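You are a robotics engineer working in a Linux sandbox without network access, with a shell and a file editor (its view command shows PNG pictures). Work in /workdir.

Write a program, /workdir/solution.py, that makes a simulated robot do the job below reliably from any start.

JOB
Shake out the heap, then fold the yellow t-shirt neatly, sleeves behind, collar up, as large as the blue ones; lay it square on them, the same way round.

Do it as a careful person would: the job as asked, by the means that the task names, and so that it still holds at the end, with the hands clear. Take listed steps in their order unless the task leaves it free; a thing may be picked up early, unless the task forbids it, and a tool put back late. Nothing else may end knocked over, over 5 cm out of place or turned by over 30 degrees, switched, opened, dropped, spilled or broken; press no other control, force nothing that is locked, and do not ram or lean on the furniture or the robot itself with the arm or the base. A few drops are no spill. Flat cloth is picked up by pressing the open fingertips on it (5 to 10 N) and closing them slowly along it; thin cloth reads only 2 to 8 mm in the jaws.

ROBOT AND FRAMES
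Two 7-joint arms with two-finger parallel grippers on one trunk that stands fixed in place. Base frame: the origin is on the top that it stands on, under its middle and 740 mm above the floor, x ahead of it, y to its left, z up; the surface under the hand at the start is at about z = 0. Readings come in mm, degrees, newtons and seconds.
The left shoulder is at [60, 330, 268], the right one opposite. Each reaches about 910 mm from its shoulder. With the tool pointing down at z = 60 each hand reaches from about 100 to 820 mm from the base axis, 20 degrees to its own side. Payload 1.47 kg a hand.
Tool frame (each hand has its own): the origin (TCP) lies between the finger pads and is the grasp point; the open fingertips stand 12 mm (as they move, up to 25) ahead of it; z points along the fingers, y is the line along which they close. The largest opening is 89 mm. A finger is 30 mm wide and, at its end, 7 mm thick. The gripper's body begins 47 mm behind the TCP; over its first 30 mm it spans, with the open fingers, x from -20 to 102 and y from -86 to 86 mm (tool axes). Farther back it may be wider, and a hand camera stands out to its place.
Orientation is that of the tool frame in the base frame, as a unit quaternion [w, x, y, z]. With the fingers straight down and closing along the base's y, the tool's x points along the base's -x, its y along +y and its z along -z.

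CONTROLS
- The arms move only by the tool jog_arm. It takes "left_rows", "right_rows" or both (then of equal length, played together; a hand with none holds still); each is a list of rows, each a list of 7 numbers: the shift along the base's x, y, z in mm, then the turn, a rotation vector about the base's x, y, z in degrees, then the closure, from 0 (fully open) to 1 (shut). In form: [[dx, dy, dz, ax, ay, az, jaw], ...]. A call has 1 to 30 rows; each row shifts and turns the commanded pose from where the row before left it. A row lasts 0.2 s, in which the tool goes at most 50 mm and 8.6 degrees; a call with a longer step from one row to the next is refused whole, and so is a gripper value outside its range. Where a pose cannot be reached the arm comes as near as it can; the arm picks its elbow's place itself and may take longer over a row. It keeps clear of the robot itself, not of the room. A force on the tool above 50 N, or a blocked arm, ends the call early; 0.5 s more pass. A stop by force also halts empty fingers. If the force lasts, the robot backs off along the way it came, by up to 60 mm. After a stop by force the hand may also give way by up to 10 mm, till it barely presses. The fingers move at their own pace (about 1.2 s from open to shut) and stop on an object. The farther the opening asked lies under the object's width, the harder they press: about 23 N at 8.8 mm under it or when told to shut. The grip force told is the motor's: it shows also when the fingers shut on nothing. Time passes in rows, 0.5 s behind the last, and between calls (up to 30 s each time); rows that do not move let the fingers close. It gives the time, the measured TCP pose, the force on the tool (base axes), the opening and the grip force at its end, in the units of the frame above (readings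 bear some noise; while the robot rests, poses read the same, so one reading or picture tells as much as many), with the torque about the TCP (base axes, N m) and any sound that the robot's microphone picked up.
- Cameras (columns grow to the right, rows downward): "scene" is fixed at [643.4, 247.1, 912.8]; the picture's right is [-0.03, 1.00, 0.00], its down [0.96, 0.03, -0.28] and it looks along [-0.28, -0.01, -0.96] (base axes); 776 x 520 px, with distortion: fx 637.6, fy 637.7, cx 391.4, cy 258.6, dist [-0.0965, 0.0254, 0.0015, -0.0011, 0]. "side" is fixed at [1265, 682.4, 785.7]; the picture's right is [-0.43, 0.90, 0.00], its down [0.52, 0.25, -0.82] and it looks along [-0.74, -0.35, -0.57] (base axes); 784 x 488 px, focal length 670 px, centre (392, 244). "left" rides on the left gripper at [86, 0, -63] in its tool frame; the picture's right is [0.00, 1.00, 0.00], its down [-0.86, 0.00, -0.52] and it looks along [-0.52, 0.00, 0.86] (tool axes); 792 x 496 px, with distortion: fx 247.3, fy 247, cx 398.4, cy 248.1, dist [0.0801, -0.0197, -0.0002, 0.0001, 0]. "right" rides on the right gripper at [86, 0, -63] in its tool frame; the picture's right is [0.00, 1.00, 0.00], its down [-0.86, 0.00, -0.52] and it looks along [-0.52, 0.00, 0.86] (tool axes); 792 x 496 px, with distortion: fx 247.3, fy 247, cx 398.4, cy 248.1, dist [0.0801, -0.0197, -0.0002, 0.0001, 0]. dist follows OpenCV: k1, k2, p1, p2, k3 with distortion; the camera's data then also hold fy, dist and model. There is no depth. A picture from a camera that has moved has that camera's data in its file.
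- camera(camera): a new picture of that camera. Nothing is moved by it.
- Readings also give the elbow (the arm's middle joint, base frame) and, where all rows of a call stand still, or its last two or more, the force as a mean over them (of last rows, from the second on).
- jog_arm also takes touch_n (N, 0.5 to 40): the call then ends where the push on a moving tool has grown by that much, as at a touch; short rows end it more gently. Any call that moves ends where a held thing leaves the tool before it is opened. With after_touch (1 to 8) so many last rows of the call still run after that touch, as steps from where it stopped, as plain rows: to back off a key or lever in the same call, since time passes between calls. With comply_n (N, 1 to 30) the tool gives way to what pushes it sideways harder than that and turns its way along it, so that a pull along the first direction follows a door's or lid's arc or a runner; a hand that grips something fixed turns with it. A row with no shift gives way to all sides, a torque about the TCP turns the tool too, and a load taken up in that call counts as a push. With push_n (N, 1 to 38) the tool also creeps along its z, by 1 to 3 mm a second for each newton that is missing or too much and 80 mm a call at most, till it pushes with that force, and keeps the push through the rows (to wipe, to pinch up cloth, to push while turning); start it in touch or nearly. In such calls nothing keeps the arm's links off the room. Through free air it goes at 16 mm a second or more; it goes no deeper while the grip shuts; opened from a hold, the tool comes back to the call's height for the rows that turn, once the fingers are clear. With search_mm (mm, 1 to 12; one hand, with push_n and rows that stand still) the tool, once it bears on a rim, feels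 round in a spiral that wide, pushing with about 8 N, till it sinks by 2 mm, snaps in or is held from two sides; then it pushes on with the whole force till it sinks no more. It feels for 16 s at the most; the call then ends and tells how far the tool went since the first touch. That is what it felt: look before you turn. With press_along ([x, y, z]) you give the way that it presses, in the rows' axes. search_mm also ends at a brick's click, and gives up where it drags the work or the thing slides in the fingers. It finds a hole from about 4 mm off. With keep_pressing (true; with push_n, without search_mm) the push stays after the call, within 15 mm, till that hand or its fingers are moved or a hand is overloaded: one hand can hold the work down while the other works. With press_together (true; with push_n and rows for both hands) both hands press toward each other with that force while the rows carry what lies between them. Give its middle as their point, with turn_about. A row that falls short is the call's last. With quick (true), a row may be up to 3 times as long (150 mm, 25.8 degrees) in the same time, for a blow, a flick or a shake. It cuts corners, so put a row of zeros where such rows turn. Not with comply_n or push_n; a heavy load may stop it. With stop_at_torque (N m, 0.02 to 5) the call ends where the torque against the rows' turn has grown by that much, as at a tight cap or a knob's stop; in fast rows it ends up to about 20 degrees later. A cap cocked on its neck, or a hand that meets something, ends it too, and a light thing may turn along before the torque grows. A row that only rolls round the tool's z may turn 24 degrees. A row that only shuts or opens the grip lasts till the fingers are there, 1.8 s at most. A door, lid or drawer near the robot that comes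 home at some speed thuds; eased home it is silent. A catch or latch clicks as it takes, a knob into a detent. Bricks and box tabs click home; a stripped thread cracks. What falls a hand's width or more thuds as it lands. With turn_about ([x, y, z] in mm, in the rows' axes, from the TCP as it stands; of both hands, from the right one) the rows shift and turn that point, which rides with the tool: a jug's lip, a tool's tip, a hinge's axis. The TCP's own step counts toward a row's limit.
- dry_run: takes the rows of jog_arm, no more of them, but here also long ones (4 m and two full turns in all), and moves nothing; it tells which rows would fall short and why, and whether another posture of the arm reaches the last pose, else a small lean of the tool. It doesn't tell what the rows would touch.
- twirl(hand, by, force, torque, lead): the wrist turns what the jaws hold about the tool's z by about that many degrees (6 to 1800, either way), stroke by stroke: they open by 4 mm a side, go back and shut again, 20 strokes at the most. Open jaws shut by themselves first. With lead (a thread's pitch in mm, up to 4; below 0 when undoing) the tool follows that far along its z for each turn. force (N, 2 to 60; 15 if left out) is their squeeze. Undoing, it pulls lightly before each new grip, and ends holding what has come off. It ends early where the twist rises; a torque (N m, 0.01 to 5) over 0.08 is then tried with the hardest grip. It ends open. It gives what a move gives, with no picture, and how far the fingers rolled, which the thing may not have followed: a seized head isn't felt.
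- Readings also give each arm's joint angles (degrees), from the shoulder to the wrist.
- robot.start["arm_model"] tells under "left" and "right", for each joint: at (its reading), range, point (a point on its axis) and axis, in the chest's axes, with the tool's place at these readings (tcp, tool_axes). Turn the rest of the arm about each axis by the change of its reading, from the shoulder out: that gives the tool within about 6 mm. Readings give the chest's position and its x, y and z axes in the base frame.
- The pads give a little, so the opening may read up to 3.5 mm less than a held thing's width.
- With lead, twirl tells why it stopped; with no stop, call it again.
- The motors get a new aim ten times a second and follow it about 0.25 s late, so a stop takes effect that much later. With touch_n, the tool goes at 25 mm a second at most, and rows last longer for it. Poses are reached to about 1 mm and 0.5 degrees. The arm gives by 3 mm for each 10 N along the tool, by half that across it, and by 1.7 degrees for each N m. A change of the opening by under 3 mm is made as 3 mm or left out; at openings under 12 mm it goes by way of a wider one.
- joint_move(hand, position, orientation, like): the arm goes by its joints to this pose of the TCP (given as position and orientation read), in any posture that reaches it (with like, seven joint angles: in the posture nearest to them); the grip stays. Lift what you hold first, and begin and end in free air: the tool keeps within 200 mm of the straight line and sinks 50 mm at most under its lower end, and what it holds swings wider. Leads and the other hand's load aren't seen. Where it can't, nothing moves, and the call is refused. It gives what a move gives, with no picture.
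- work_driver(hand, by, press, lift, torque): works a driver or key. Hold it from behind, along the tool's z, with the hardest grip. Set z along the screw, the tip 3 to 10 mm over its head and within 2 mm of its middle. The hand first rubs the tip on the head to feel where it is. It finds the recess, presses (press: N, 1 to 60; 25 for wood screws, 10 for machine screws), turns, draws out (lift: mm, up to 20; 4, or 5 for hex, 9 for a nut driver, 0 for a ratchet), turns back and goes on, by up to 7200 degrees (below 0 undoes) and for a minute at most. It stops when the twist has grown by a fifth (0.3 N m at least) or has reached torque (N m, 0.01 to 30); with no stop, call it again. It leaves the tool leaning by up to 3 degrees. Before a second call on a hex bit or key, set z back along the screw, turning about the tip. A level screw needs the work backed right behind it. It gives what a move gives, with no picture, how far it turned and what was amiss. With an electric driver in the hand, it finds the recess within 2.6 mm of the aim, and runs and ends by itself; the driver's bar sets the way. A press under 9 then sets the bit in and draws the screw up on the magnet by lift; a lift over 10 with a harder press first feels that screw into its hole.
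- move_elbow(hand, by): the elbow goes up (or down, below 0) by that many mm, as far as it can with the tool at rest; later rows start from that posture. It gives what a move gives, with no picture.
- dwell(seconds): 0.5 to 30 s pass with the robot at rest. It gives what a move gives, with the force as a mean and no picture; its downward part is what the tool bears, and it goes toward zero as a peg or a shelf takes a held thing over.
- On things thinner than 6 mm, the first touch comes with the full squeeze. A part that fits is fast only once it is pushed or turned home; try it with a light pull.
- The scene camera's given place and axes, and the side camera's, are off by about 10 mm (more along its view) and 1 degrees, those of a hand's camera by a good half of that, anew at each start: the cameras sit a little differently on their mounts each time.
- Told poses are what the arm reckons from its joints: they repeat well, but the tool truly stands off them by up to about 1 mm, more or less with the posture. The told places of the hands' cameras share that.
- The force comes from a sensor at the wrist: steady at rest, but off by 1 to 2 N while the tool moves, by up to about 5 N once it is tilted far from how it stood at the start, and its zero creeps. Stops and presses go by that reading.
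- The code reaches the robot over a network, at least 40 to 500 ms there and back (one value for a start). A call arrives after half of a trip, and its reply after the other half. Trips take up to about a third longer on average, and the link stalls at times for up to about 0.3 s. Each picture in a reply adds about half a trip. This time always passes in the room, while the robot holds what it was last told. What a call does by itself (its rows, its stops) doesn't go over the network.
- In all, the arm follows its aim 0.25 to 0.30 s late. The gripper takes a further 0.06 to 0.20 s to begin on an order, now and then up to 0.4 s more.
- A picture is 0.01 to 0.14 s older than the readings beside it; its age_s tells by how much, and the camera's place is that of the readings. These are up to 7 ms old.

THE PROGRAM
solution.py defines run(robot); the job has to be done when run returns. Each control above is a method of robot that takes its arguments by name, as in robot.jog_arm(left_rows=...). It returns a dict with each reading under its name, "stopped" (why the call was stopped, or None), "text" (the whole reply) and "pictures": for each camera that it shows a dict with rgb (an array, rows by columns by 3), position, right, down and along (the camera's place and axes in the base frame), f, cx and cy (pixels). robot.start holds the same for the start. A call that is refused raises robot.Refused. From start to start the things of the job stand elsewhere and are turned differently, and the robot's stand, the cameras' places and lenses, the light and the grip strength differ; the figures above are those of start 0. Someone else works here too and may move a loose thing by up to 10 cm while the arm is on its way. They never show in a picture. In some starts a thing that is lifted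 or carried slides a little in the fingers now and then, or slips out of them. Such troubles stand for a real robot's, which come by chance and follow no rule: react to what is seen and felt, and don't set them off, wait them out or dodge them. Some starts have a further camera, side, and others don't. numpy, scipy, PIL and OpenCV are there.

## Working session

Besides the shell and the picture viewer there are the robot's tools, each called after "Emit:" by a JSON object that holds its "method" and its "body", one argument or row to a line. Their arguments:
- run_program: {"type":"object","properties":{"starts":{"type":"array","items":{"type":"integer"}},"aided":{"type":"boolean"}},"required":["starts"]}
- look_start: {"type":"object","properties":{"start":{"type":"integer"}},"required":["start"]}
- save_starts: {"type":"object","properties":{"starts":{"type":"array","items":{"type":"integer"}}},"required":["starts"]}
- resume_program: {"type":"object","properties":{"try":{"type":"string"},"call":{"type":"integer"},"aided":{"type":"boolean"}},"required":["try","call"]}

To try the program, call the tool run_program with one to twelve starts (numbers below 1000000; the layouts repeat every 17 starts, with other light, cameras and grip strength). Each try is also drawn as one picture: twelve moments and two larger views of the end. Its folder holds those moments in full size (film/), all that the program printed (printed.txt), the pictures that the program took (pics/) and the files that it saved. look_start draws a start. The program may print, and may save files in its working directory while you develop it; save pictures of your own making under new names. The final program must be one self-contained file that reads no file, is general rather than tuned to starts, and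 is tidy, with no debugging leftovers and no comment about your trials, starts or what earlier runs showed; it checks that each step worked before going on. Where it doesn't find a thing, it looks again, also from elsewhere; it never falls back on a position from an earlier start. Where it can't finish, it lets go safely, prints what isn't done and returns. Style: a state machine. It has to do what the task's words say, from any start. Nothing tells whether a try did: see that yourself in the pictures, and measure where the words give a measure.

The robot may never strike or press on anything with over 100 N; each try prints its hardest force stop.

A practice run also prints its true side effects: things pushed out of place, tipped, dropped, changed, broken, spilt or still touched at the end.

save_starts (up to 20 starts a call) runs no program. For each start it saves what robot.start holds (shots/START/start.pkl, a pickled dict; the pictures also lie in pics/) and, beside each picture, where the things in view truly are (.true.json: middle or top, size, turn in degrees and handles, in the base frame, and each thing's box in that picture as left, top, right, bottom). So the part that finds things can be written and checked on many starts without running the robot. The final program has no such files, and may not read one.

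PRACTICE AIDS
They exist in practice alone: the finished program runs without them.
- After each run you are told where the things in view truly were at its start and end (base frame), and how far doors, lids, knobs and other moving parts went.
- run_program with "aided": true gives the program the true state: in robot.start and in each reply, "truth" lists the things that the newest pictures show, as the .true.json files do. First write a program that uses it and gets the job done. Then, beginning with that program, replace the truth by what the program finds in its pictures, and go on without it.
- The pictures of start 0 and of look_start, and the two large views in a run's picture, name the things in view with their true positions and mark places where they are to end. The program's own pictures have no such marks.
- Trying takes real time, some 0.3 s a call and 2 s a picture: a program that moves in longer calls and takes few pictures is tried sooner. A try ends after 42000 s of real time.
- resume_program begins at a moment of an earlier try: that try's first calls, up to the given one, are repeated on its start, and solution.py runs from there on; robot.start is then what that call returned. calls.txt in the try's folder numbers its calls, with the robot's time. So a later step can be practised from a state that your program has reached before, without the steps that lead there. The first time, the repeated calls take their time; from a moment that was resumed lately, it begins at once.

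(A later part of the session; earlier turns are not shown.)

Emit:
{"method": "run_program", "body": {
  "starts": [34,35,36,38,43,48],
  "aided": true
}}

```text
start 34: the program ran to its end; ended at 685 s after 397 calls; force stops 1, the hardest at 50 N; side effects: none; picture: runs/025_start34/film.png
truly, at the start (base frame, mm): yellow t-shirt middle [609.0, 422.0, 35.0], its own corners (two of the hem, then the upper outer ends) [[633.0, 345.0, 2.0], [585.0, 412.0, 1.0], [694.0, 474.0, 1.0], [562.0, 339.0, 3.0]], the middle of its top edge [623.0, 527.0, 2.0], 18% lying open; folded blue t-shirt middle [308.0, 45.0, 31.0], turned 34.0 degrees; folded blue t-shirt middle [311.0, 45.0, 10.0], turned 32.0 degrees
truly, at the end (base frame, mm): yellow t-shirt middle [346.0, 42.0, 52.0], its own corners (two of the hem, then the upper outer ends) [[200.0, 64.0, 50.0], [344.0, 169.0, 55.0], [418.0, 83.0, 46.0], [339.0, 76.0, 50.0]], the middle of its top edge [242.0, 110.0, 42.0], 32% lying open; folded blue t-shirt middle [347.0, 51.0, 31.0], turned 47.0 degrees; folded blue t-shirt middle [296.0, 29.0, 10.0], turned 35.0 degrees
0.9] turn -10.9 size [250.3 237.7] want [210.5 237.4] misfit 105 {'size': 1.99, 'sticking out': 0.82, 'corners': 0.59, 'collar': 0.67} own [286.3  16.1] 125.6 pile [346.1  48.8] 136.5 clock 5678
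    TRUE {'centre': [291.0, 13.0, 45.0], 'size': None, 'yaw': None, 'top_z': 79.0, 'neck': [206.0, 93.0, 27.0], 'corners': [[325.0, 170.0, 50.0], [130.0, 44.0, 28.0], [256.0, -136.0, 40.0], [447.0, -3.0, 63.0]]} BLUE [347.0, 51.0, 31.0] 137.0
bringing the folded shirt onto the pile
  TAKE 7 keys strain 0.4 cost 2 l[329, 139, 53]>[350, 168, 61] lean 8 r[414, 15, 56]>[463, 57, 63] lean 19
361 joint_move left  | think 2.9 real 9/5737 t 657.5(+4.6)  l[208, 219, 225] w88.3 f0 r[357, 22, 299] w88.8 f1 dq 1
362 joint_move left  | think 0.0 real 6/5743 t 660.1(+2.6)  l[332, 141, 182] w88.3 f1 r[357, 22, 299] w88.8 f1 dq 4
363 joint_move right  | think 0.0 real 5/5748 t 662.2(+2.1)  l[332, 141, 182] w88.3 f1 r[512, -72, 354] w88.8 f2 dq 0
364 joint_move right  | think 0.0 real 7/5755 t 665.6(+3.4)  l[332, 141, 182] w88.3 f1 r[420, 10, 185] w88.8 f1 dq 3
  DRY every row is in reach
365 camera left  | think 0.0 real 1/5757 t 665.6(+0.0) 
  AIM left [4.5 3. ] 0s
366 camera right  | think 0.4 real 2/5759 t 665.6(+0.0) 
  AIM right [3. 3.] 0s
367 jog_arm 4  | think 0.4 real 11/5770 t 668.1(+2.5)  l[337, 140, 79] w42.4 f0 r[424, 13, 82] w41.6 f1
368 jog_arm 4 push | think 0.0 real 56/5827 t 670.0(+1.9)  l[322, 131, 74] w9.1 f5 r[411, 3, 77] w7.2 f4
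  PINCH l w9.1 z49 r w7.2 z53 0s
369 camera left  | think 0.0 real 5/5832 t 670.0(+0.0) 
370 jog_arm 6  | think 0.0 real 66/5898 t 671.9(+1.9)  l[358, 176, 81] w8.3 f2 r[469, 58, 84] w6.4 f3
371 camera side  | think 0.0 real 4/5902 t 671.9(+0.0) 
372 jog_arm 6  | think 0.0 real 48/5950 t 674.6(+2.7)  l[374, 200, 191] w88.8 f1 r[490, 75, 191] w88.8 f1
checking the folded shirt
373 joint_move right  | think 0.2 real 12/5963 t 680.3(+5.7)  l[374, 200, 191] w88.8 f1 r[358, 22, 299] w88.8 f1 dq 8
374 joint_move left  | think 0.0 real 4/5967 t 682.3(+2.0)  l[429, 311, 182] w88.8 f1 r[358, 22, 299] w88.8 f1 dq 2
375 joint_move left  | think 0.0 real 5/5972 t 684.8(+2.5)  l[489, 142, 220] w88.8 f1 r[358, 22, 299] w88.8 f1 dq 2
376 camera right  | think 0.0 real 2/5973 t 684.8(+0.0) 
377 camera left  | think 0.0 real 1/5975 t 684.8(+0.0) 
378 camera scene  | think 0.0 real 1/5976 t 684.8(+0.0) 
Not done: the yellow shirt does not lie folded on the pile. Stopped while checking the folded shirt: the folded shirt does not come to lie on the pile.

start 35: the program ran to its end; ended at 993 s after 508 calls; force stops 0; side effects: none; picture: runs/025_start35/film.png
truly, at the start (base frame, mm): yellow t-shirt middle [520.0, 458.0, 35.0], its own corners (two of the hem, then the upper outer ends) [[588.0, 416.0, 2.0], [509.0, 435.0, 1.0], [551.0, 553.0, 1.0], [539.0, 365.0, 3.0]], the middle of its top edge [462.0, 547.0, 2.0], 18% lying open; folded blue t-shirt middle [287.0, 59.0, 31.0], turned 74.0 degrees; folded blue t-shirt middle [288.0, 55.0, 10.0], turned 71.0 degrees
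truly, at the end (base frame, mm): yellow t-shirt middle [291.0, 48.0, 56.0], its own corners (two of the hem, then the upper outer ends) [[229.0, 13.0, 50.0], [201.0, 138.0, 43.0], [320.0, 57.0, 46.0], [294.0, -10.0, 49.0]], the middle of its top edge [173.0, 88.0, 44.0], 28% lying open; folded blue t-shirt middle [288.0, 53.0, 31.0], turned 74.0 degrees; folded blue t-shirt middle [289.0, 49.0, 10.0], turned 72.0 degrees
64
    TRUE {'centre': [283.0, 50.0, 56.0], 'size': None, 'yaw': None, 'top_z': 83.0, 'neck': [166.0, 95.0, 43.0], 'corners': [[404.0, 138.0, 63.0], [216.0, 181.0, 70.0], [151.0, -14.0, 56.0], [331.0, -84.0, 61.0]]} BLUE [288.0, 53.0, 31.0] 164.0
bringing the folded shirt onto the pile
  TAKE 7 keys strain 0.1 cost 0 l[387, 93, 55]>[393, 103, 64] lean 15 r[336, -48, 54]>[342, -47, 63] lean 11
469 joint_move right  | think 1.6 real 22/10035 t 970.3(+8.8)  l[488, 160, 259] w88.7 f3 r[337, -54, 184] w88.7 f0 dq 1
470 joint_move left  | think 0.0 real 8/10043 t 972.9(+2.6)  l[395, 98, 185] w88.7 f2 r[337, -54, 184] w88.7 f0 dq 2
  DRY every row is in reach
471 camera left  | think 0.0 real 2/10047 t 972.9(+0.0) 
  AIM left [ 3. -6.] 0s
472 camera right  | think 0.6 real 4/10051 t 972.9(+0.0) 
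  AIM right [ 9. 12.] 0s
473 jog_arm 4  | think 0.4 real 60/10112 t 977.2(+4.3)  l[395, 92, 81] w42.5 f2 r[348, -41, 81] w41.6 f1
474 jog_arm 4 push | think 0.0 real 102/10214 t 979.5(+2.3)  l[380, 98, 76] w5.2 f3 r[331, -37, 77] w7.2 f4
  PINCH l w5.2 z52 r w7.2 z53 0s
475 camera left  | think 0.0 real 19/10233 t 979.5(+0.0) 
476 jog_arm 4  | think 0.0 real 89/10322 t 981.5(+2.0)  l[399, 98, 86] w4.0 f4 r[351, -46, 84] w6.8 f1
477 camera side  | think 0.0 real 13/10335 t 981.5(+0.0) 
478 jog_arm 6  | think 0.0 real 76/10411 t 984.0(+2.5)  l[424, 90, 192] w85.1 f2 r[376, -56, 193] w84.8 f1
checking the folded shirt
479 joint_move left  | think 0.1 real 7/10418 t 986.4(+2.4)  l[521, 152, 232] w88.7 f2 r[376, -55, 193] w88.7 f1 dq 1
480 joint_move right  | think 0.0 real 17/10435 t 992.0(+5.6)  l[521, 152, 232] w88.7 f3 r[338, 39, 299] w88.7 f1 dq 5
481 camera right  | think 0.0 real 2/10437 t 992.0(+0.0) 
482 camera left  | think 0.0 real 3/10440 t 992.0(+0.0) 
483 camera scene  | think 0.0 real 3/10443 t 992.0(+0.0) 
  LENIENT the folded shirt is not neat: size
  PACKET at [-2.  11.1] turn -0.2 size [247.1 225.6] want [211.5 238.3] misfit 20 {'size': 1.78, 'sticking out': 0.85, 'corners': 0.68, 'collar': 0.66} own [277.8  53.1] 162.9 pile [288.9  51.7] 163.1 clock 10396
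    TRUE {'centre': [291.0, 48.0, 56.0], 'size': None, 'yaw': None, 'top_z': 80.0, 'neck': [173.0, 88.0, 44.0], 'corners': [[411.0, 137.0, 63.0], [216.0, 176.0, 48.0], [164.0, -19.0, 66.0], [338.0, -93.0, 60.0]]} BLUE [288.0, 53.0, 31.0] 164.0
bringing the folded shirt onto the pile
Not done: the yellow shirt does not lie folded on the pile. Stopped while bringing the folded shirt onto the pile: time cap.

start 36: the program ran to its end; ended at 937 s after 453 calls; force stops 0; side effects: none; picture: runs/025_start36/film.png
truly, at the start (base frame, mm): yellow t-shirt middle [259.0, -173.0, 35.0], its own corners (two of the hem, then the upper outer ends) [[189.0, -212.0, 2.0], [245.0, -152.0, 1.0], [328.0, -246.0, 1.0], [169.0, -144.0, 3.0]], the middle of its top edge [365.0, -165.0, 2.0], 18% lying open; comb set box middle [428.0, 11.0, 713.0], turned -45.0 degrees; hair oil box middle [488.0, 71.0, 720.0], turned -45.0 degrees; shampoo bar box middle [548.0, 131.0, 716.0], turned -45.0 degrees
truly, at the end (base frame, mm): yellow t-shirt middle [381.0, -121.0, 4.0], its own corners (two of the hem, then the upper outer ends) [[651.0, -147.0, 18.0], [449.0, 112.0, 13.0], [136.0, 21.0, 13.0], [410.0, -379.0, 4.0]], the middle of its top edge [204.0, -242.0, 4.0], 89% lying open
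truly, parts that move: floor fan vanes turns from 0 (shut) to 180 (open) degrees: 0 at the start, 0 to 0 on the way, 0 at the end
0.5(+2.8)  l[56, -211, 484] w4.0 f1 r[234, -447, 482] w4.0 f2
416 jog_arm 3  | think 0.1 real 38/7560 t 912.3(+1.8) stopped in row 3 (right hand): the force on the tool changed by as much as was asked; the commanded pose now lies on the row's line, as far along as the tool got l[48, -200, 484] w4.0 f3 r[243, -459, 483] w4.0 f3
  STRETCH span 319 1s
417 camera side  | think 0.6 real 18/7578 t 912.3(+0.0) 
418 jog_arm 20  | think 0.0 real 110/7688 t 918.0(+5.7)  l[459, 97, 35] w4.0 f1 r[636, -137, 34] w4.0 f1
419 camera side  | think 0.0 real 6/7694 t 918.0(+0.0) 
420 jog_arm 7  | think 0.0 real 37/7731 t 920.7(+2.7)  l[464, 123, 140] w88.4 f1 r[662, -139, 139] w88.8 f1
seeing how the yellow shirt lies
421 joint_move left  | think 0.7 real 4/7736 t 922.7(+2.0)  l[316, 86, 187] w88.4 f2 r[662, -139, 139] w88.8 f1 dq 1
422 joint_move left  | think 0.0 real 4/7739 t 924.2(+1.5)  l[316, 50, 342] w88.4 f1 r[662, -139, 139] w88.8 f1 dq 1
423 joint_move right  | think 0.0 real 5/7744 t 926.3(+2.1)  l[315, 50, 343] w88.4 f1 r[351, -178, 275] w88.8 f1 dq 0
424 joint_move right  | think 0.0 real 4/7748 t 928.0(+1.7)  l[315, 50, 343] w88.4 f1 r[316, -131, 459] w88.8 f1 dq 1
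425 camera right  | think 0.0 real 2/7750 t 928.0(+0.0) 
426 camera left  | think 0.1 real 2/7751 t 928.0(+0.0) 
427 camera scene  | think 0.1 real 2/7753 t 928.0(+0.0) 
428 joint_move right  | think 1.0 real 8/7762 t 932.0(+4.0)  l[315, 50, 343] w88.4 f1 r[135, -207, 244] w88.8 f1 dq 2
429 joint_move left  | think 0.0 real 3/7765 t 933.4(+1.4)  l[299, 55, 222] w88.4 f1 r[135, -207, 244] w88.8 f1 dq 1
430 joint_move left  | think 0.0 real 4/7768 t 934.8(+1.4)  l[250, -112, 173] w88.4 f2 r[135, -207, 244] w88.8 f1 dq 10
431 joint_move left  | think 0.0 real 3/7772 t 936.3(+1.5)  l[267, -184, 218] w88.4 f1 r[135, -207, 244] w88.8 f1 dq 0
432 camera left  | think 0.0 real 2/7773 t 936.3(+0.0) 
433 camera right  | think 0.0 real 2/7775 t 936.3(+0.0) 
434 camera scene  | think 0.0 real 2/7777 t 936.3(+0.0) 
  FACE contrast 0.070 [ 4. 18.] cross -135 call 434 frame [575.3  11.9] 215.4
  SEE 21 area 168472 open 1 flat 1 face -1 [ 0.7 -0.   0.6  0.3  0.1] ([575, 12], 215) TRUE open 0.89 top 31.0 cross -135 clock 7731
shaking the shirt out
  HOLD swap sure 1.00 straight spot [367, 10] 252 side 1 keep -1 lift 1 strain 2.9 cost 9 l[471, 124, 5]>[219, 43, 12] lean 7 r[660, -135, 4]>[506, -51, 9] lean 6 6s
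Not done: the yellow shirt does not lie folded on the pile. Stopped while shaking the shirt out: time cap.

start 38: the program ran to its end; ended at 826 s after 392 calls; force stops 0; side effects: child tee on the floor; picture: runs/025_start38/film.png
truly, at the start (base frame, mm): yellow t-shirt middle [175.0, -155.0, 35.0], its own corners (two of the hem, then the upper outer ends) [[103.0, -189.0, 2.0], [160.0, -134.0, 1.0], [239.0, -232.0, 1.0], [87.0, -120.0, 3.0]], the middle of its top edge [282.0, -154.0, 2.0], 18% lying open; floor fan vanes middle [780.0, -616.0, 250.0], turned to 0.0 degrees (shut 0.0, open 180.0)
truly, at the end (base frame, mm): yellow t-shirt middle [640.0, -162.0, -717.0], its own corners (two of the hem, then the upper outer ends) [[602.0, -191.0, -738.0], [635.0, -72.0, -735.0], [685.0, -194.0, -737.0], [534.0, -161.0, -739.0]], the middle of its top edge [649.0, -268.0, -738.0], 23% lying open; folded blue t-shirt middle [-268.0, 172.0, 31.0], turned -52.0 degrees; folded blue t-shirt middle [-268.0, 169.0, 10.0], turned -55.0 degrees
truly, parts that move: floor fan vanes turns from 0 (shut) to 180 (open) degrees: 0 at the start, 0 to 0 on the way, 0 at the end
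t 786.1(+0.0) 
354 camera scene  | think 0.0 real 2/5839 t 786.1(+0.0) 
355 joint_move left  | think 1.3 real 7/5847 t 789.5(+3.4)  l[102, 167, 129] w88.4 f2 r[-220, 191, 298] w88.7 f1 dq 0
356 joint_move left  | think 0.0 real 7/5855 t 793.0(+3.5)  l[174, -244, 320] w88.4 f1 r[-220, 191, 298] w88.7 f1 dq 2
357 joint_move right  | think 0.0 real 6/5860 t 795.9(+2.9)  l[174, -244, 320] w88.4 f1 r[-213, -111, 447] w88.7 f1 dq 1
358 joint_move right  | think 0.0 real 5/5865 t 797.9(+2.0)  l[174, -244, 320] w88.4 f1 r[28, -165, 353] w88.7 f1 dq 5
359 camera right  | think 0.0 real 1/5866 t 797.9(+0.0) 
360 camera left  | think 0.0 real 2/5868 t 797.9(+0.0) 
361 camera scene  | think 0.0 real 1/5869 t 797.9(+0.0) 
362 joint_move left  | think 2.1 real 10/5881 t 802.6(+4.7)  l[241, 60, 126] w88.4 f2 r[28, -164, 354] w88.7 f1 dq 0
363 joint_move left  | think 0.0 real 8/5889 t 806.4(+3.8)  l[164, 141, 150] w88.4 f1 r[28, -164, 354] w88.7 f1 dq 1
364 joint_move left  | think 0.0 real 3/5892 t 807.7(+1.3)  l[17, 192, 140] w88.4 f1 r[28, -164, 354] w88.7 f1 dq 0
365 joint_move left  | think 0.0 real 5/5897 t 809.7(+2.0)  l[-199, 148, 159] w88.4 f1 r[28, -164, 354] w88.7 f1 dq 1
366 joint_move left  | think 0.0 real 6/5904 t 812.7(+3.0)  l[-418, 455, 412] w88.4 f3 r[28, -164, 354] w88.7 f1 dq 0
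367 joint_move right  | think 0.0 real 3/5907 t 814.2(+1.5)  l[-418, 455, 412] w88.4 f4 r[-74, -183, 153] w88.7 f1 dq 0
368 joint_move right  | think 0.0 real 6/5913 t 816.6(+2.4)  l[-418, 455, 412] w88.4 f4 r[-243, 43, 209] w88.7 f1 dq 7
369 joint_move right  | think 0.0 real 6/5919 t 819.2(+2.6)  l[-418, 455, 412] w88.4 f4 r[-394, 290, 332] w88.7 f0 dq 2
370 camera left  | think 0.0 real 1/5920 t 819.2(+0.0) 
371 camera right  | think 0.0 real 1/5922 t 819.2(+0.0) 
372 camera scene  | think 0.0 real 1/5923 t 819.2(+0.0) 
373 joint_move right  | think 1.1 real 6/5930 t 822.0(+2.8)  l[-418, 455, 412] w88.4 f4 r[-521, 96, 303] w88.7 f1 dq 2
374 joint_move right  | think 0.0 real 4/5934 t 823.6(+1.6)  l[-417, 455, 412] w88.4 f3 r[-241, 3, 492] w88.7 f1 dq 1
375 joint_move left  | think 0.0 real 7/5941 t 825.8(+2.2)  l[-284, 185, 403] w88.4 f1 r[-242, 3, 492] w88.7 f1 dq 6
376 camera left  | think 0.0 real 1/5943 t 825.8(+0.0) 
377 camera right  | think 0.0 real 1/5944 t 825.8(+0.0) 
378 camera scene  | think 0.0 real 1/5945 t 825.8(+0.0) 
Not done: the yellow shirt does not lie folded on the pile. Stopped while seeing how the yellow shirt lies: the yellow shirt cannot be found.

start 43: the program ran to its end; ended at 603 s after 304 calls; force stops 0; side effects: none; picture: runs/025_start43/film.png
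truly, at the start (base frame, mm): yellow t-shirt middle [276.0, -337.0, 35.0], its own corners (two of the hem, then the upper outer ends) [[203.0, -369.0, 2.0], [264.0, -315.0, 1.0], [337.0, -417.0, 1.0], [189.0, -300.0, 3.0]], the middle of its top edge [382.0, -340.0, 2.0], 17% lying open
truly, at the end (base frame, mm): yellow t-shirt middle [-171.0, 122.0, 58.0], its own corners (two of the hem, then the upper outer ends) [[-145.0, 248.0, 46.0], [-64.0, 181.0, 43.0], [-178.0, 96.0, 47.0], [-246.0, 125.0, 51.0]], the middle of its top edge [-107.0, 223.0, 43.0], 28% lying open; folded blue t-shirt middle [-164.0, 121.0, 31.0], turned -29.0 degrees; folded blue t-shirt middle [-171.0, 127.0, 10.0], turned -31.0 degrees
.9 z8 r w8.4 z13 0s
271 camera left  | think 0.0 real 5/4604 t 575.8(+0.0) 
272 jog_arm 28  | think 0.0 real 216/4820 t 582.1(+6.3)  l[-296, 48, 280] w6.7 f1 r[-170, -7, 262] w7.2 f2
273 jog_arm 10  | think 0.0 real 81/4901 t 584.8(+2.7)  l[-192, 232, 89] w6.5 f1 r[-54, 155, 84] w6.7 f1
274 camera side  | think 0.0 real 4/4905 t 584.8(+0.0) 
275 jog_arm 7  | think 0.0 real 49/4954 t 587.1(+2.3)  l[-202, 274, 193] w88.8 f1 r[-18, 165, 190] w88.8 f1
checking the folded shirt
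276 joint_move left  | think 0.2 real 7/4961 t 590.4(+3.3)  l[-70, 314, 147] w88.8 f1 r[-18, 165, 190] w88.8 f1 dq 4
277 joint_move left  | think 0.0 real 5/4966 t 592.3(+1.9)  l[-223, 135, 233] w88.8 f0 r[-18, 165, 190] w88.8 f1 dq 7
278 joint_move right  | think 0.0 real 5/4971 t 594.1(+1.8)  l[-223, 135, 233] w88.8 f1 r[210, -41, 236] w88.8 f0 dq 1
279 camera left  | think 0.0 real 2/4972 t 594.1(+0.0) 
280 camera right  | think 0.0 real 1/4974 t 594.1(+0.0) 
281 camera scene  | think 0.1 real 2/4976 t 594.1(+0.0) 
282 joint_move left  | think 0.8 real 4/4981 t 596.5(+2.4)  l[-179, 136, 213] w88.8 f1 r[210, -41, 236] w88.8 f1 dq 9
283 joint_move right  | think 0.0 real 5/4986 t 598.3(+1.8)  l[-179, 137, 213] w88.8 f0 r[-34, 157, 210] w88.8 f1 dq 4
284 camera left  | think 0.0 real 2/4987 t 598.3(+0.0) 
285 camera right  | think 0.0 real 2/4989 t 598.3(+0.0) 
286 camera scene  | think 0.1 real 2/4991 t 598.3(+0.0) 
287 joint_move left  | think 1.1 real 6/4998 t 601.1(+2.8)  l[-239, 160, 212] w88.8 f1 r[-34, 157, 210] w88.8 f1 dq 4
288 joint_move right  | think 0.0 real 4/5002 t 602.6(+1.5)  l[-239, 160, 211] w88.8 f0 r[-81, 138, 229] w88.8 f1 dq 2
289 camera right  | think 0.0 real 2/5003 t 602.6(+0.0) 
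290 camera left  | think 0.0 real 2/5005 t 602.6(+0.0) 
291 camera scene  | think 0.1 real 1/5007 t 602.6(+0.0) 
  PACKET at [-17.4   6.6] turn 2.3 size [260.1 234.6] want [210.7 235.7] misfit 47 {'size': 2.47, 'sticking out': 2.38, 'corners': 0.82, 'collar': 0.52} own [-173.   135.2] 63.0 pile [-161.1  120.9] 60.6 clock 4962
    TRUE {'centre': [-171.0, 122.0, 58.0], 'size': None, 'yaw': None, 'top_z': 81.0, 'neck': [-107.0, 223.0, 43.0], 'corners': [[-127.0, -17.0, 62.0], [-34.0, 170.0, 56.0], [-202.0, 266.0, 61.0], [-309.0, 89.0, 54.0]]} BLUE [-164.0, 121.0, 31.0] 61.0
bringing the folded shirt onto the pile
Not done: the yellow shirt does not lie folded on the pile. Stopped while bringing the folded shirt onto the pile: the arms cannot bring the folded shirt to the pile from there.

start 48: the program ran to its end; ended at 272 s after 900 calls; force stops 0; side effects: none; picture: runs/025_start48/film.png
truly, at the start (base frame, mm): yellow t-shirt middle [164.0, 51.0, 35.0], its own corners (two of the hem, then the upper outer ends) [[198.0, 123.0, 2.0], [187.0, 42.0, 1.0], [65.0, 71.0, 1.0], [254.0, 80.0, 3.0]], the middle of its top edge [82.0, -17.0, 2.0], 18% lying open; folded blue t-shirt middle [496.0, -321.0, 31.0], turned 120.0 degrees; folded blue t-shirt middle [498.0, -320.0, 10.0], turned 118.0 degrees
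truly, at the end (base frame, mm): yellow t-shirt middle [164.0, 51.0, 35.0], its own corners (two of the hem, then the upper outer ends) [[198.0, 123.0, 2.0], [187.0, 42.0, 1.0], [65.0, 71.0, 1.0], [254.0, 80.0, 3.0]], the middle of its top edge [82.0, -17.0, 2.0], 18% lying open; folded blue t-shirt middle [496.0, -321.0, 31.0], turned 120.0 degrees; folded blue t-shirt middle [498.0, -320.0, 10.0], turned 118.0 degrees
7 camera right  | think 0.0 real 1/1735 t 0.0(+0.0) 
868 camera scene  | think 0.3 real 2/1738 t 0.0(+0.0) 
869 camera left  | think 0.0 real 1/1739 t 0.0(+0.0) 
870 camera right  | think 0.1 real 3/1742 t 0.0(+0.0) 
  TROUBLE Trouble('the hands find no place to look from')
finding the pile of blue shirts
871 camera scene  | think 1.1 real 3/1747 t 0.0(+0.0) 
872 camera left  | think 0.0 real 1/1748 t 0.0(+0.0) 
873 camera right  | think 0.1 real 1/1749 t 0.0(+0.0) 
874 camera scene  | think 0.5 real 2/1752 t 0.0(+0.0) 
875 camera left  | think 0.0 real 1/1753 t 0.0(+0.0) 
876 camera right  | think 0.1 real 1/1754 t 0.0(+0.0) 
  TROUBLE Trouble('the hands find no place to look from')
finding the pile of blue shirts
877 camera scene  | think 1.9 real 3/1760 t 0.0(+0.0) 
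878 camera left  | think 0.0 real 1/1761 t 0.0(+0.0) 
879 camera right  | think 0.1 real 1/1762 t 0.0(+0.0) 
880 camera scene  | think 0.4 real 2/1765 t 0.0(+0.0) 
881 camera left  | think 0.0 real 1/1766 t 0.0(+0.0) 
882 camera right  | think 0.0 real 1/1767 t 0.0(+0.0) 
  TROUBLE Trouble('the hands find no place to look from')
finding the pile of blue shirts
883 camera scene  | think 1.4 real 3/1772 t 0.0(+0.0) 
884 camera left  | think 0.0 real 1/1773 t 0.0(+0.0) 
885 camera right  | think 0.1 real 1/1774 t 0.0(+0.0) 
886 camera scene  | think 0.5 real 2/1777 t 0.0(+0.0) 
887 camera left  | think 0.0 real 1/1778 t 0.0(+0.0) 
888 camera right  | think 0.0 real 1/1779 t 0.0(+0.0) 
  TROUBLE Trouble('the hands find no place to look from')
finding the pile of blue shirts
889 camera scene  | think 1.0 real 3/1783 t 0.0(+0.0) 
890 camera left  | think 0.0 real 1/1784 t 0.0(+0.0) 
891 camera right  | think 0.0 real 1/1786 t 0.0(+0.0) 
892 camera scene  | think 0.3 real 2/1788 t 0.0(+0.0) 
893 camera left  | think 0.0 real 1/1789 t 0.0(+0.0) 
894 camera right  | think 0.1 real 1/1790 t 0.0(+0.0) 
  TROUBLE Trouble('the hands find no place to look from')
finding the pile of blue shirts
895 camera scene  | think 1.8 real 3/1796 t 0.0(+0.0) 
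896 camera left  | think 0.0 real 1/1797 t 0.0(+0.0) 
897 camera right  | think 0.1 real 1/1798 t 0.0(+0.0) 
898 camera scene  | think 0.5 real 2/1800 t 0.0(+0.0) 
899 camera left  | think 0.0 real 1/1802 t 0.0(+0.0) 
900 camera right  | think 0.0 real 1/1803 t 0.0(+0.0) 
  TROUBLE Trouble('the hands find no place to look from')
Not done: the yellow shirt does not lie folded on the pile. Stopped while finding the pile of blue shirts: too many steps have failed.
```

```bash
cd /workdir; export OPENBLAS_NUM_THREADS=1; cat dev/pr.sh; f(){ grep -a -v -E "^[0-9]+ (camera|joint_move|jog_arm)|^  (DRY|AIM|PINCH|STRETCH)|^[a-z]" runs/025_start$1/printed.txt | cut -c1-$2; }; f 34 250; python dev/sheet.py 6 310 'runs/025_start34/c*.jpg'
```

```text
#!/bin/bash
grep -v "^[0-9]* \(jog_arm\|camera\|joint_move\)" /workdir/runs/$1*/printed.txt | grep -v "^      " | cut -c1-${2:-300}
  PILE [308.2  42.6   0. ] 123.8 [200.5 221.4] BLUE [308.0, 45.0, 31.0] 124.0
  SEE 1 area 32492 open 0 flat 0 face 0 [] None TRUE open 0.18 top 129.0 cross 8 clock 89
  REHEARSE [344, 495] 324 folding -2.5 8s
  HOLD one sure 0.08  spot [324, 262] 24 side 1 keep 0 lift 1 strain 0.4 cost 3 l[581, 317, 9]>[338, 268, 16] lean 12 2s
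  SEE 2 area 62344 open 0 flat 0 face 0 [] None TRUE open 0.34 top 48.0 cross -25 clock 504
  HOLD HS sure 0.18  spot [365, 474] 324 side -1 keep 0 lift 1 strain 1.0 cost 8 l[501, 452, 8]>[512, 651, 13] lean 8 r[322, 268, 9]>[242, 279, 14] lean 10 4s
  GO_ON key 5 strain 7.0 (planned 1.7) dq {'l': [1, -15, 3, 23, 6, -10, -3], 'r': [-9, 12, 9, -19, 4, 3, 11]} {'l': [-21, 24, 22, 82, 41, 29, 160], 'r': [59, 35, -60, 89, -66, -55, -101]}
  SEE 3 area 117300 open 0 flat 0 face 0 [] None TRUE open 0.64 top 48.0 cross -106 clock 1228
  HOLD HH sure 0.86  spot [238, 388] 348 side -1 keep 0 lift 1 strain 3.0 cost 70 l[372, 178, 20]>[286, 539, 10] lean 8 r[630, 205, 13]>[220, 231, 9] lean 26 5s
  TROUBLE Trouble('the move was stopped: stopped in row 4 (left hand): the force on the tool passed its limit at 50 N (the readings are from after the stop); the commanded pose is now the measured one')
  SEE 4 area 118380 open 0 flat 0 face 0 [] None TRUE open 0.64 top 48.0 cross -106 clock 1330
  HOLD HH sure 0.81  spot [301, 453] 336 side -1 keep 0 lift 1 strain 2.2 cost 10 l[377, 171, 21]>[379, 590, 9] lean 12 r[640, 208, 12]>[251, 303, 12] lean 20 8s
  TROUBLE Trouble('the jaws have not caught the cloth')
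  SEE 5 area 117388 open 0 flat 0 face 0 [] None TRUE open 0.63 top 49.0 cross -94 clock 1589
  REHEARSE [343, 495] 324 folding -2.5 4s
  HOLD HH sure 0.42  spot [238, 388] 348 side -1 keep 0 lift 1 strain 3.2 cost 11 l[399, 172, 24]>[285, 539, 11] lean 10 r[631, 209, 11]>[220, 231, 11] lean 18 3s
  TROUBLE Trouble('the jaws have not caught the cloth')
  SEE 6 area 115148 open 0 flat 0 face 0 [] None TRUE open 0.63 top 49.0 cross -89 clock 1791
  HOLD HS sure 0.41  spot [322, 431] 336 side -1 keep 0 lift 1 strain 0.5 cost 2 l[581, 525, 7]>[430, 635, 10] lean 6 r[627, 220, 14]>[243, 215, 10] lean 29 4s
  GO_ON key 5 strain 0.1 (planned 0.7) dq {'l': [6, -10, -1, 16, -4, -5, 9], 'r': [5, 14, -1, -19, -5, 5, 6]} {'l': [-8, 23, 6, 75, -11, 41, 69], 'r': [32, 24, 3, 72, -6, 43, -21]}
  FACE contrast 0.022 [14. 24.] cross 132 call 138 frame [366.8 178.3] 59.9
  SEE 7 area 149656 open 1 flat 0 face 1 [ 1.7 -0.1  1.3  0.5  1.1] ([367, 178], 60) TRUE open 0.8 top 45.0 cross 132 clock 2190
  REHEARSE [342, 495] 324 folding -2.5 5s
  HOLD HH sure 1.00  spot [342, 495] 324 side -1 keep -1 lift 1 strain 0.7 cost 11 l[253, 272, 9]>[447, 613, 13] lean 22 r[509, 118, 5]>[262, 358, 14] lean 7 7s
  FACE contrast 0.020 [ 24. -16.] cross 144 call 165 frame [349.1 501.3] 323.1
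  SEE 8 area 176104 open 1 flat 1 face 1 [ 0.9  1.   0.8  0.1 -0.3] ([349, 501], 323) TRUE open 0.93 top 32.0 cross 144 clock 2677
  REHEARSE [343, 495] 324 folding -2.5 4s
  REHEARSE [349, 501] 323 folding -2.5 5s
  FOLDS {1: 105} FOLD_SIDE [349, 501] 323.1 TRUE open 0.93 top 32.0 cross 144
  TAKE 10 keys strain 1.1 cost 9 l[254, 378, 9]>[304, 445, 15] lean 22 r[482, 96, 5]>[637, 302, 18] lean 8
  FOLDS {1: 103, -1: 107} FOLD_SIDE [340, 498] 325.0 TRUE open 0.72 top 32.0 cross 105
    profile 1 109 107 105 103 103 103 103 103 103 102 101 101 101 101 102 102 104 104
  TAKE 10 keys strain 0.1 cost 1 l[440, 619, 4]>[394, 554, 13] lean 6
  FOLDS {1: 102, -1: 107} FOLD_SIDE [337, 502] 325.1 TRUE open 0.67 top 28.0 cross 60
    profile 1 105 105 104 102 104 102 102 102 101 101 101 100 100 100 102 103 103 104
    profile -1 121 122 127 128 132 134 138 141 149 154 159 166 200 206 213 205 205 195
  TAKE 10 keys strain 0.0 cost 0 l[731, 470, 5]>[637, 336, 25] lean 8
  FOLDS {1: 102, -1: 116} FOLD_HALF [335, 502] 325.2 TRUE open 0.56 top 40.0 cross 57
    profile 1 104 104 103 102 102 102 102 102 100 99 100 100 99 100 100 102 103 103
    profile -1 120 123 126 127 127 126 122 121 120 117 114 113 112 109 107 107 106 106
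  TAKE 10 keys strain 0.2 cost 2 l[759, 310, 11]>[393, 573, 32] lean 17 r[664, 175, 12]>[299, 451, 30] lean 21
  PACKET at [355.  287.8] turn 21.8 size [222.4 224.8] want [210.5 237.4] misfit 395 {'size': 0.63, 'sticking out': 0.59, 'corners': 0.33, 'collar': 0.37} own [417.2 463.8] 148.4 pile [303.8  21. ] 126.6 clock 3653
    TRUE {'centre': [419.0, 463.0, 12.0], 'size': None, 'yaw': None, 'top_z': 39.0, 'neck': [316.0, 516.0, 8.0], 'corners': [[568.0, 491.0, 12.0], [385.0, 615.0, 2.0], [259.0, 429.0, 11.0], [447.0, 317.0, 17.0]]} BLUE [347.0, 51.0, 31.0] 137.0
  TAKE 12 keys strain 0.4 cost 2 l[390, 581, 14]>[320, 124, 68] lean 15 r[289, 435, 16]>[190, 40, 61] lean 22
  PACKET at [-58.4  11.3] turn -8.4 size [229.4 230.7] want [210.5 237.4] misfit 84 {'size': 0.95, 'sticking out': 0.8, 'corners': 0.25, 'collar': 0.44} own [297.1  14.8] 128.5 pile [345.3  49.7] 136.9 clock 4129
    TRUE {'centre': [303.0, 15.0, 49.0], 'size': None, 'yaw': None, 'top_z': 79.0, 'neck': [230.0, 105.0, 41.0], 'corners': [[318.0, 163.0, 76.0], [153.0, 52.0, 38.0], [268.0, -126.0, 42.0], [456.0, 2.0, 55.0]]} BLUE [347.0, 51.0, 31.0] 137.0
  TAKE 7 keys strain 0.4 cost 2 l[329, 136, 52]>[344, 164, 61] lean 6 r[421, 18, 55]>[459, 56, 63] lean 16
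  PACKET at [55.3  0.1] turn 8.2 size [240.4 238.8] want [210.5 237.4] misfit 86 {'size': 1.49, 'sticking out': 0.82, 'corners': 0.39, 'collar': 0.37} own [345.2  56.2] 135.0 pile [301.1  23.1] 126.8 clock 4377
    TRUE {'centre': [343.0, 46.0, 53.0], 'size': None, 'yaw': None, 'top_z': 82.0, 'neck': [253.0, 126.0, 44.0], 'corners': [[495.0, 48.0, 56.0], [339.0, 202.0, 66.0], [184.0, 44.0, 37.0], [333.0, -101.0, 55.0]]} BLUE [347.0, 51.0, 31.0] 137.0
  TAKE 7 keys strain 0.4 cost 3 l[217, 34, 53]>[182, 33, 62] lean 7 r[325, -70, 58]>[279, -92, 66] lean 28
  PACKET at [-56.6   8.7] turn -7.6 size [241.6 237.5] want [210.5 237.4] misfit 87 {'size': 1.56, 'sticking out': 0.68, 'corners': 0.4, 'collar': 0.31} own [300.   13.9] 129.3 pile [345.   49.3] 136.9 clock 4601
    TRUE {'centre': [306.0, 14.0, 48.0], 'size': None, 'yaw': None, 'top_z': 78.0, 'neck': [222.0, 102.0, 39.0], 'corners': [[319.0, 166.0, 69.0], [148.0, 29.0, 44.0], [280.0, -130.0, 43.0], [459.0, 8.0, 57.0]]} BLUE [347.0, 51.0, 31.0] 137.0
  TAKE 7 keys strain 0.4 cost 2 l[330, 135, 53]>[344, 164, 61] lean 7 r[426, 20, 56]>[460, 57, 63] lean 19
  PACKET at [61.7 -1.3] turn 8.5 size [244.1 243. ] want [210.5 237.4] misfit 95 {'size': 1.68, 'sticking out': 0.71, 'corners': 0.34, 'collar': 0.59} own [351.6  57.6] 134.6 pile [301.   22.3] 126.1 clock 4846
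    TRUE {'centre': [348.0, 49.0, 53.0], 'size': None, 'yaw': None, 'top_z': 83.0, 'neck': [256.0, 128.0, 44.0], 'corners': [[502.0, 57.0, 59.0], [347.0, 203.0, 69.0], [188.0, 53.0, 51.0], [339.0, -99.0, 66.0]]} BLUE [347.0, 51.0, 31.0] 137.0
  TAKE 7 keys strain 0.4 cost 3 l[221, 35, 53]>[180, 32, 62] lean 7 r[329, -70, 58]>[276, -94, 67] lean 28
  PACKET at [-53.6  12.8] turn -11.3 size [245.1 239.3] want [210.5 237.4] misfit 92 {'size': 1.73, 'sticking out': 0.7, 'corners': 0.58, 'collar': 0.34} own [300.   18.7] 125.6 pile [345.9  49.1] 136.9 clock 5103
    TRUE {'centre': [305.0, 17.0, 47.0], 'size': None, 'yaw': None, 'top_z': 77.0, 'neck': [221.0, 102.0, 36.0], 'corners': [[332.0, 170.0, 49.0], [145.0, 34.0, 36.0], [273.0, -129.0, 50.0], [457.0, 0.0, 69.0]]} BLUE [347.0, 51.0, 31.0] 137.0
  TAKE 7 keys strain 0.4 cost 2 l[340, 140, 53]>[347, 166, 61] lean 7 r[426, 17, 56]>[461, 57, 63] lean 19
  PACKET at [ 58.3 -11. ] turn 9.7 size [249.5 247.2] want [210.5 237.4] misfit 97 {'size': 1.95, 'sticking out': 0.87, 'corners': 0.28, 'collar': 0.74} own [353.2  49.9] 135.4 pile [299.5  24.8] 125.7 clock 5397
    TRUE {'centre': [347.0, 44.0, 52.0], 'size': None, 'yaw': None, 'top_z': 77.0, 'neck': [248.0, 117.0, 42.0], 'corners': [[502.0, 57.0, 53.0], [347.0, 203.0, 47.0], [182.0, 42.0, 41.0], [339.0, -107.0, 55.0]]} BLUE [347.0, 51.0, 31.0] 137.0
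  TAKE 7 keys strain 0.4 cost 3 l[221, 22, 52]>[175, 33, 63] lean 6 r[329, -81, 58]>[270, -94, 67] lean 28
  PACKET at [-64.9  20.9] turn -10.9 size [250.3 237.7] want [210.5 237.4] misfit 105 {'size': 1.99, 'sticking out': 0.82, 'corners': 0.59, 'collar': 0.67} own [286.3  16.1] 125.6 pile [346.1  48.8] 136.5 clock 5678
    TRUE {'centre': [291.0, 13.0, 45.0], 'size': None, 'yaw': None, 'top_z': 79.0, 'neck': [206.0, 93.0, 27.0], 'corners': [[325.0, 170.0, 50.0], [130.0, 44.0, 28.0], [256.0, -136.0, 40.0], [447.0, -3.0, 63.0]]} BLUE [347.0, 51.0, 31.0] 137.0
  TAKE 7 keys strain 0.4 cost 2 l[329, 139, 53]>[350, 168, 61] lean 8 r[414, 15, 56]>[463, 57, 63] lean 19
Not done: the yellow shirt does not lie folded on the pile. Stopped while checking the folded shirt: the folded shirt does not come to lie on the pile.
```

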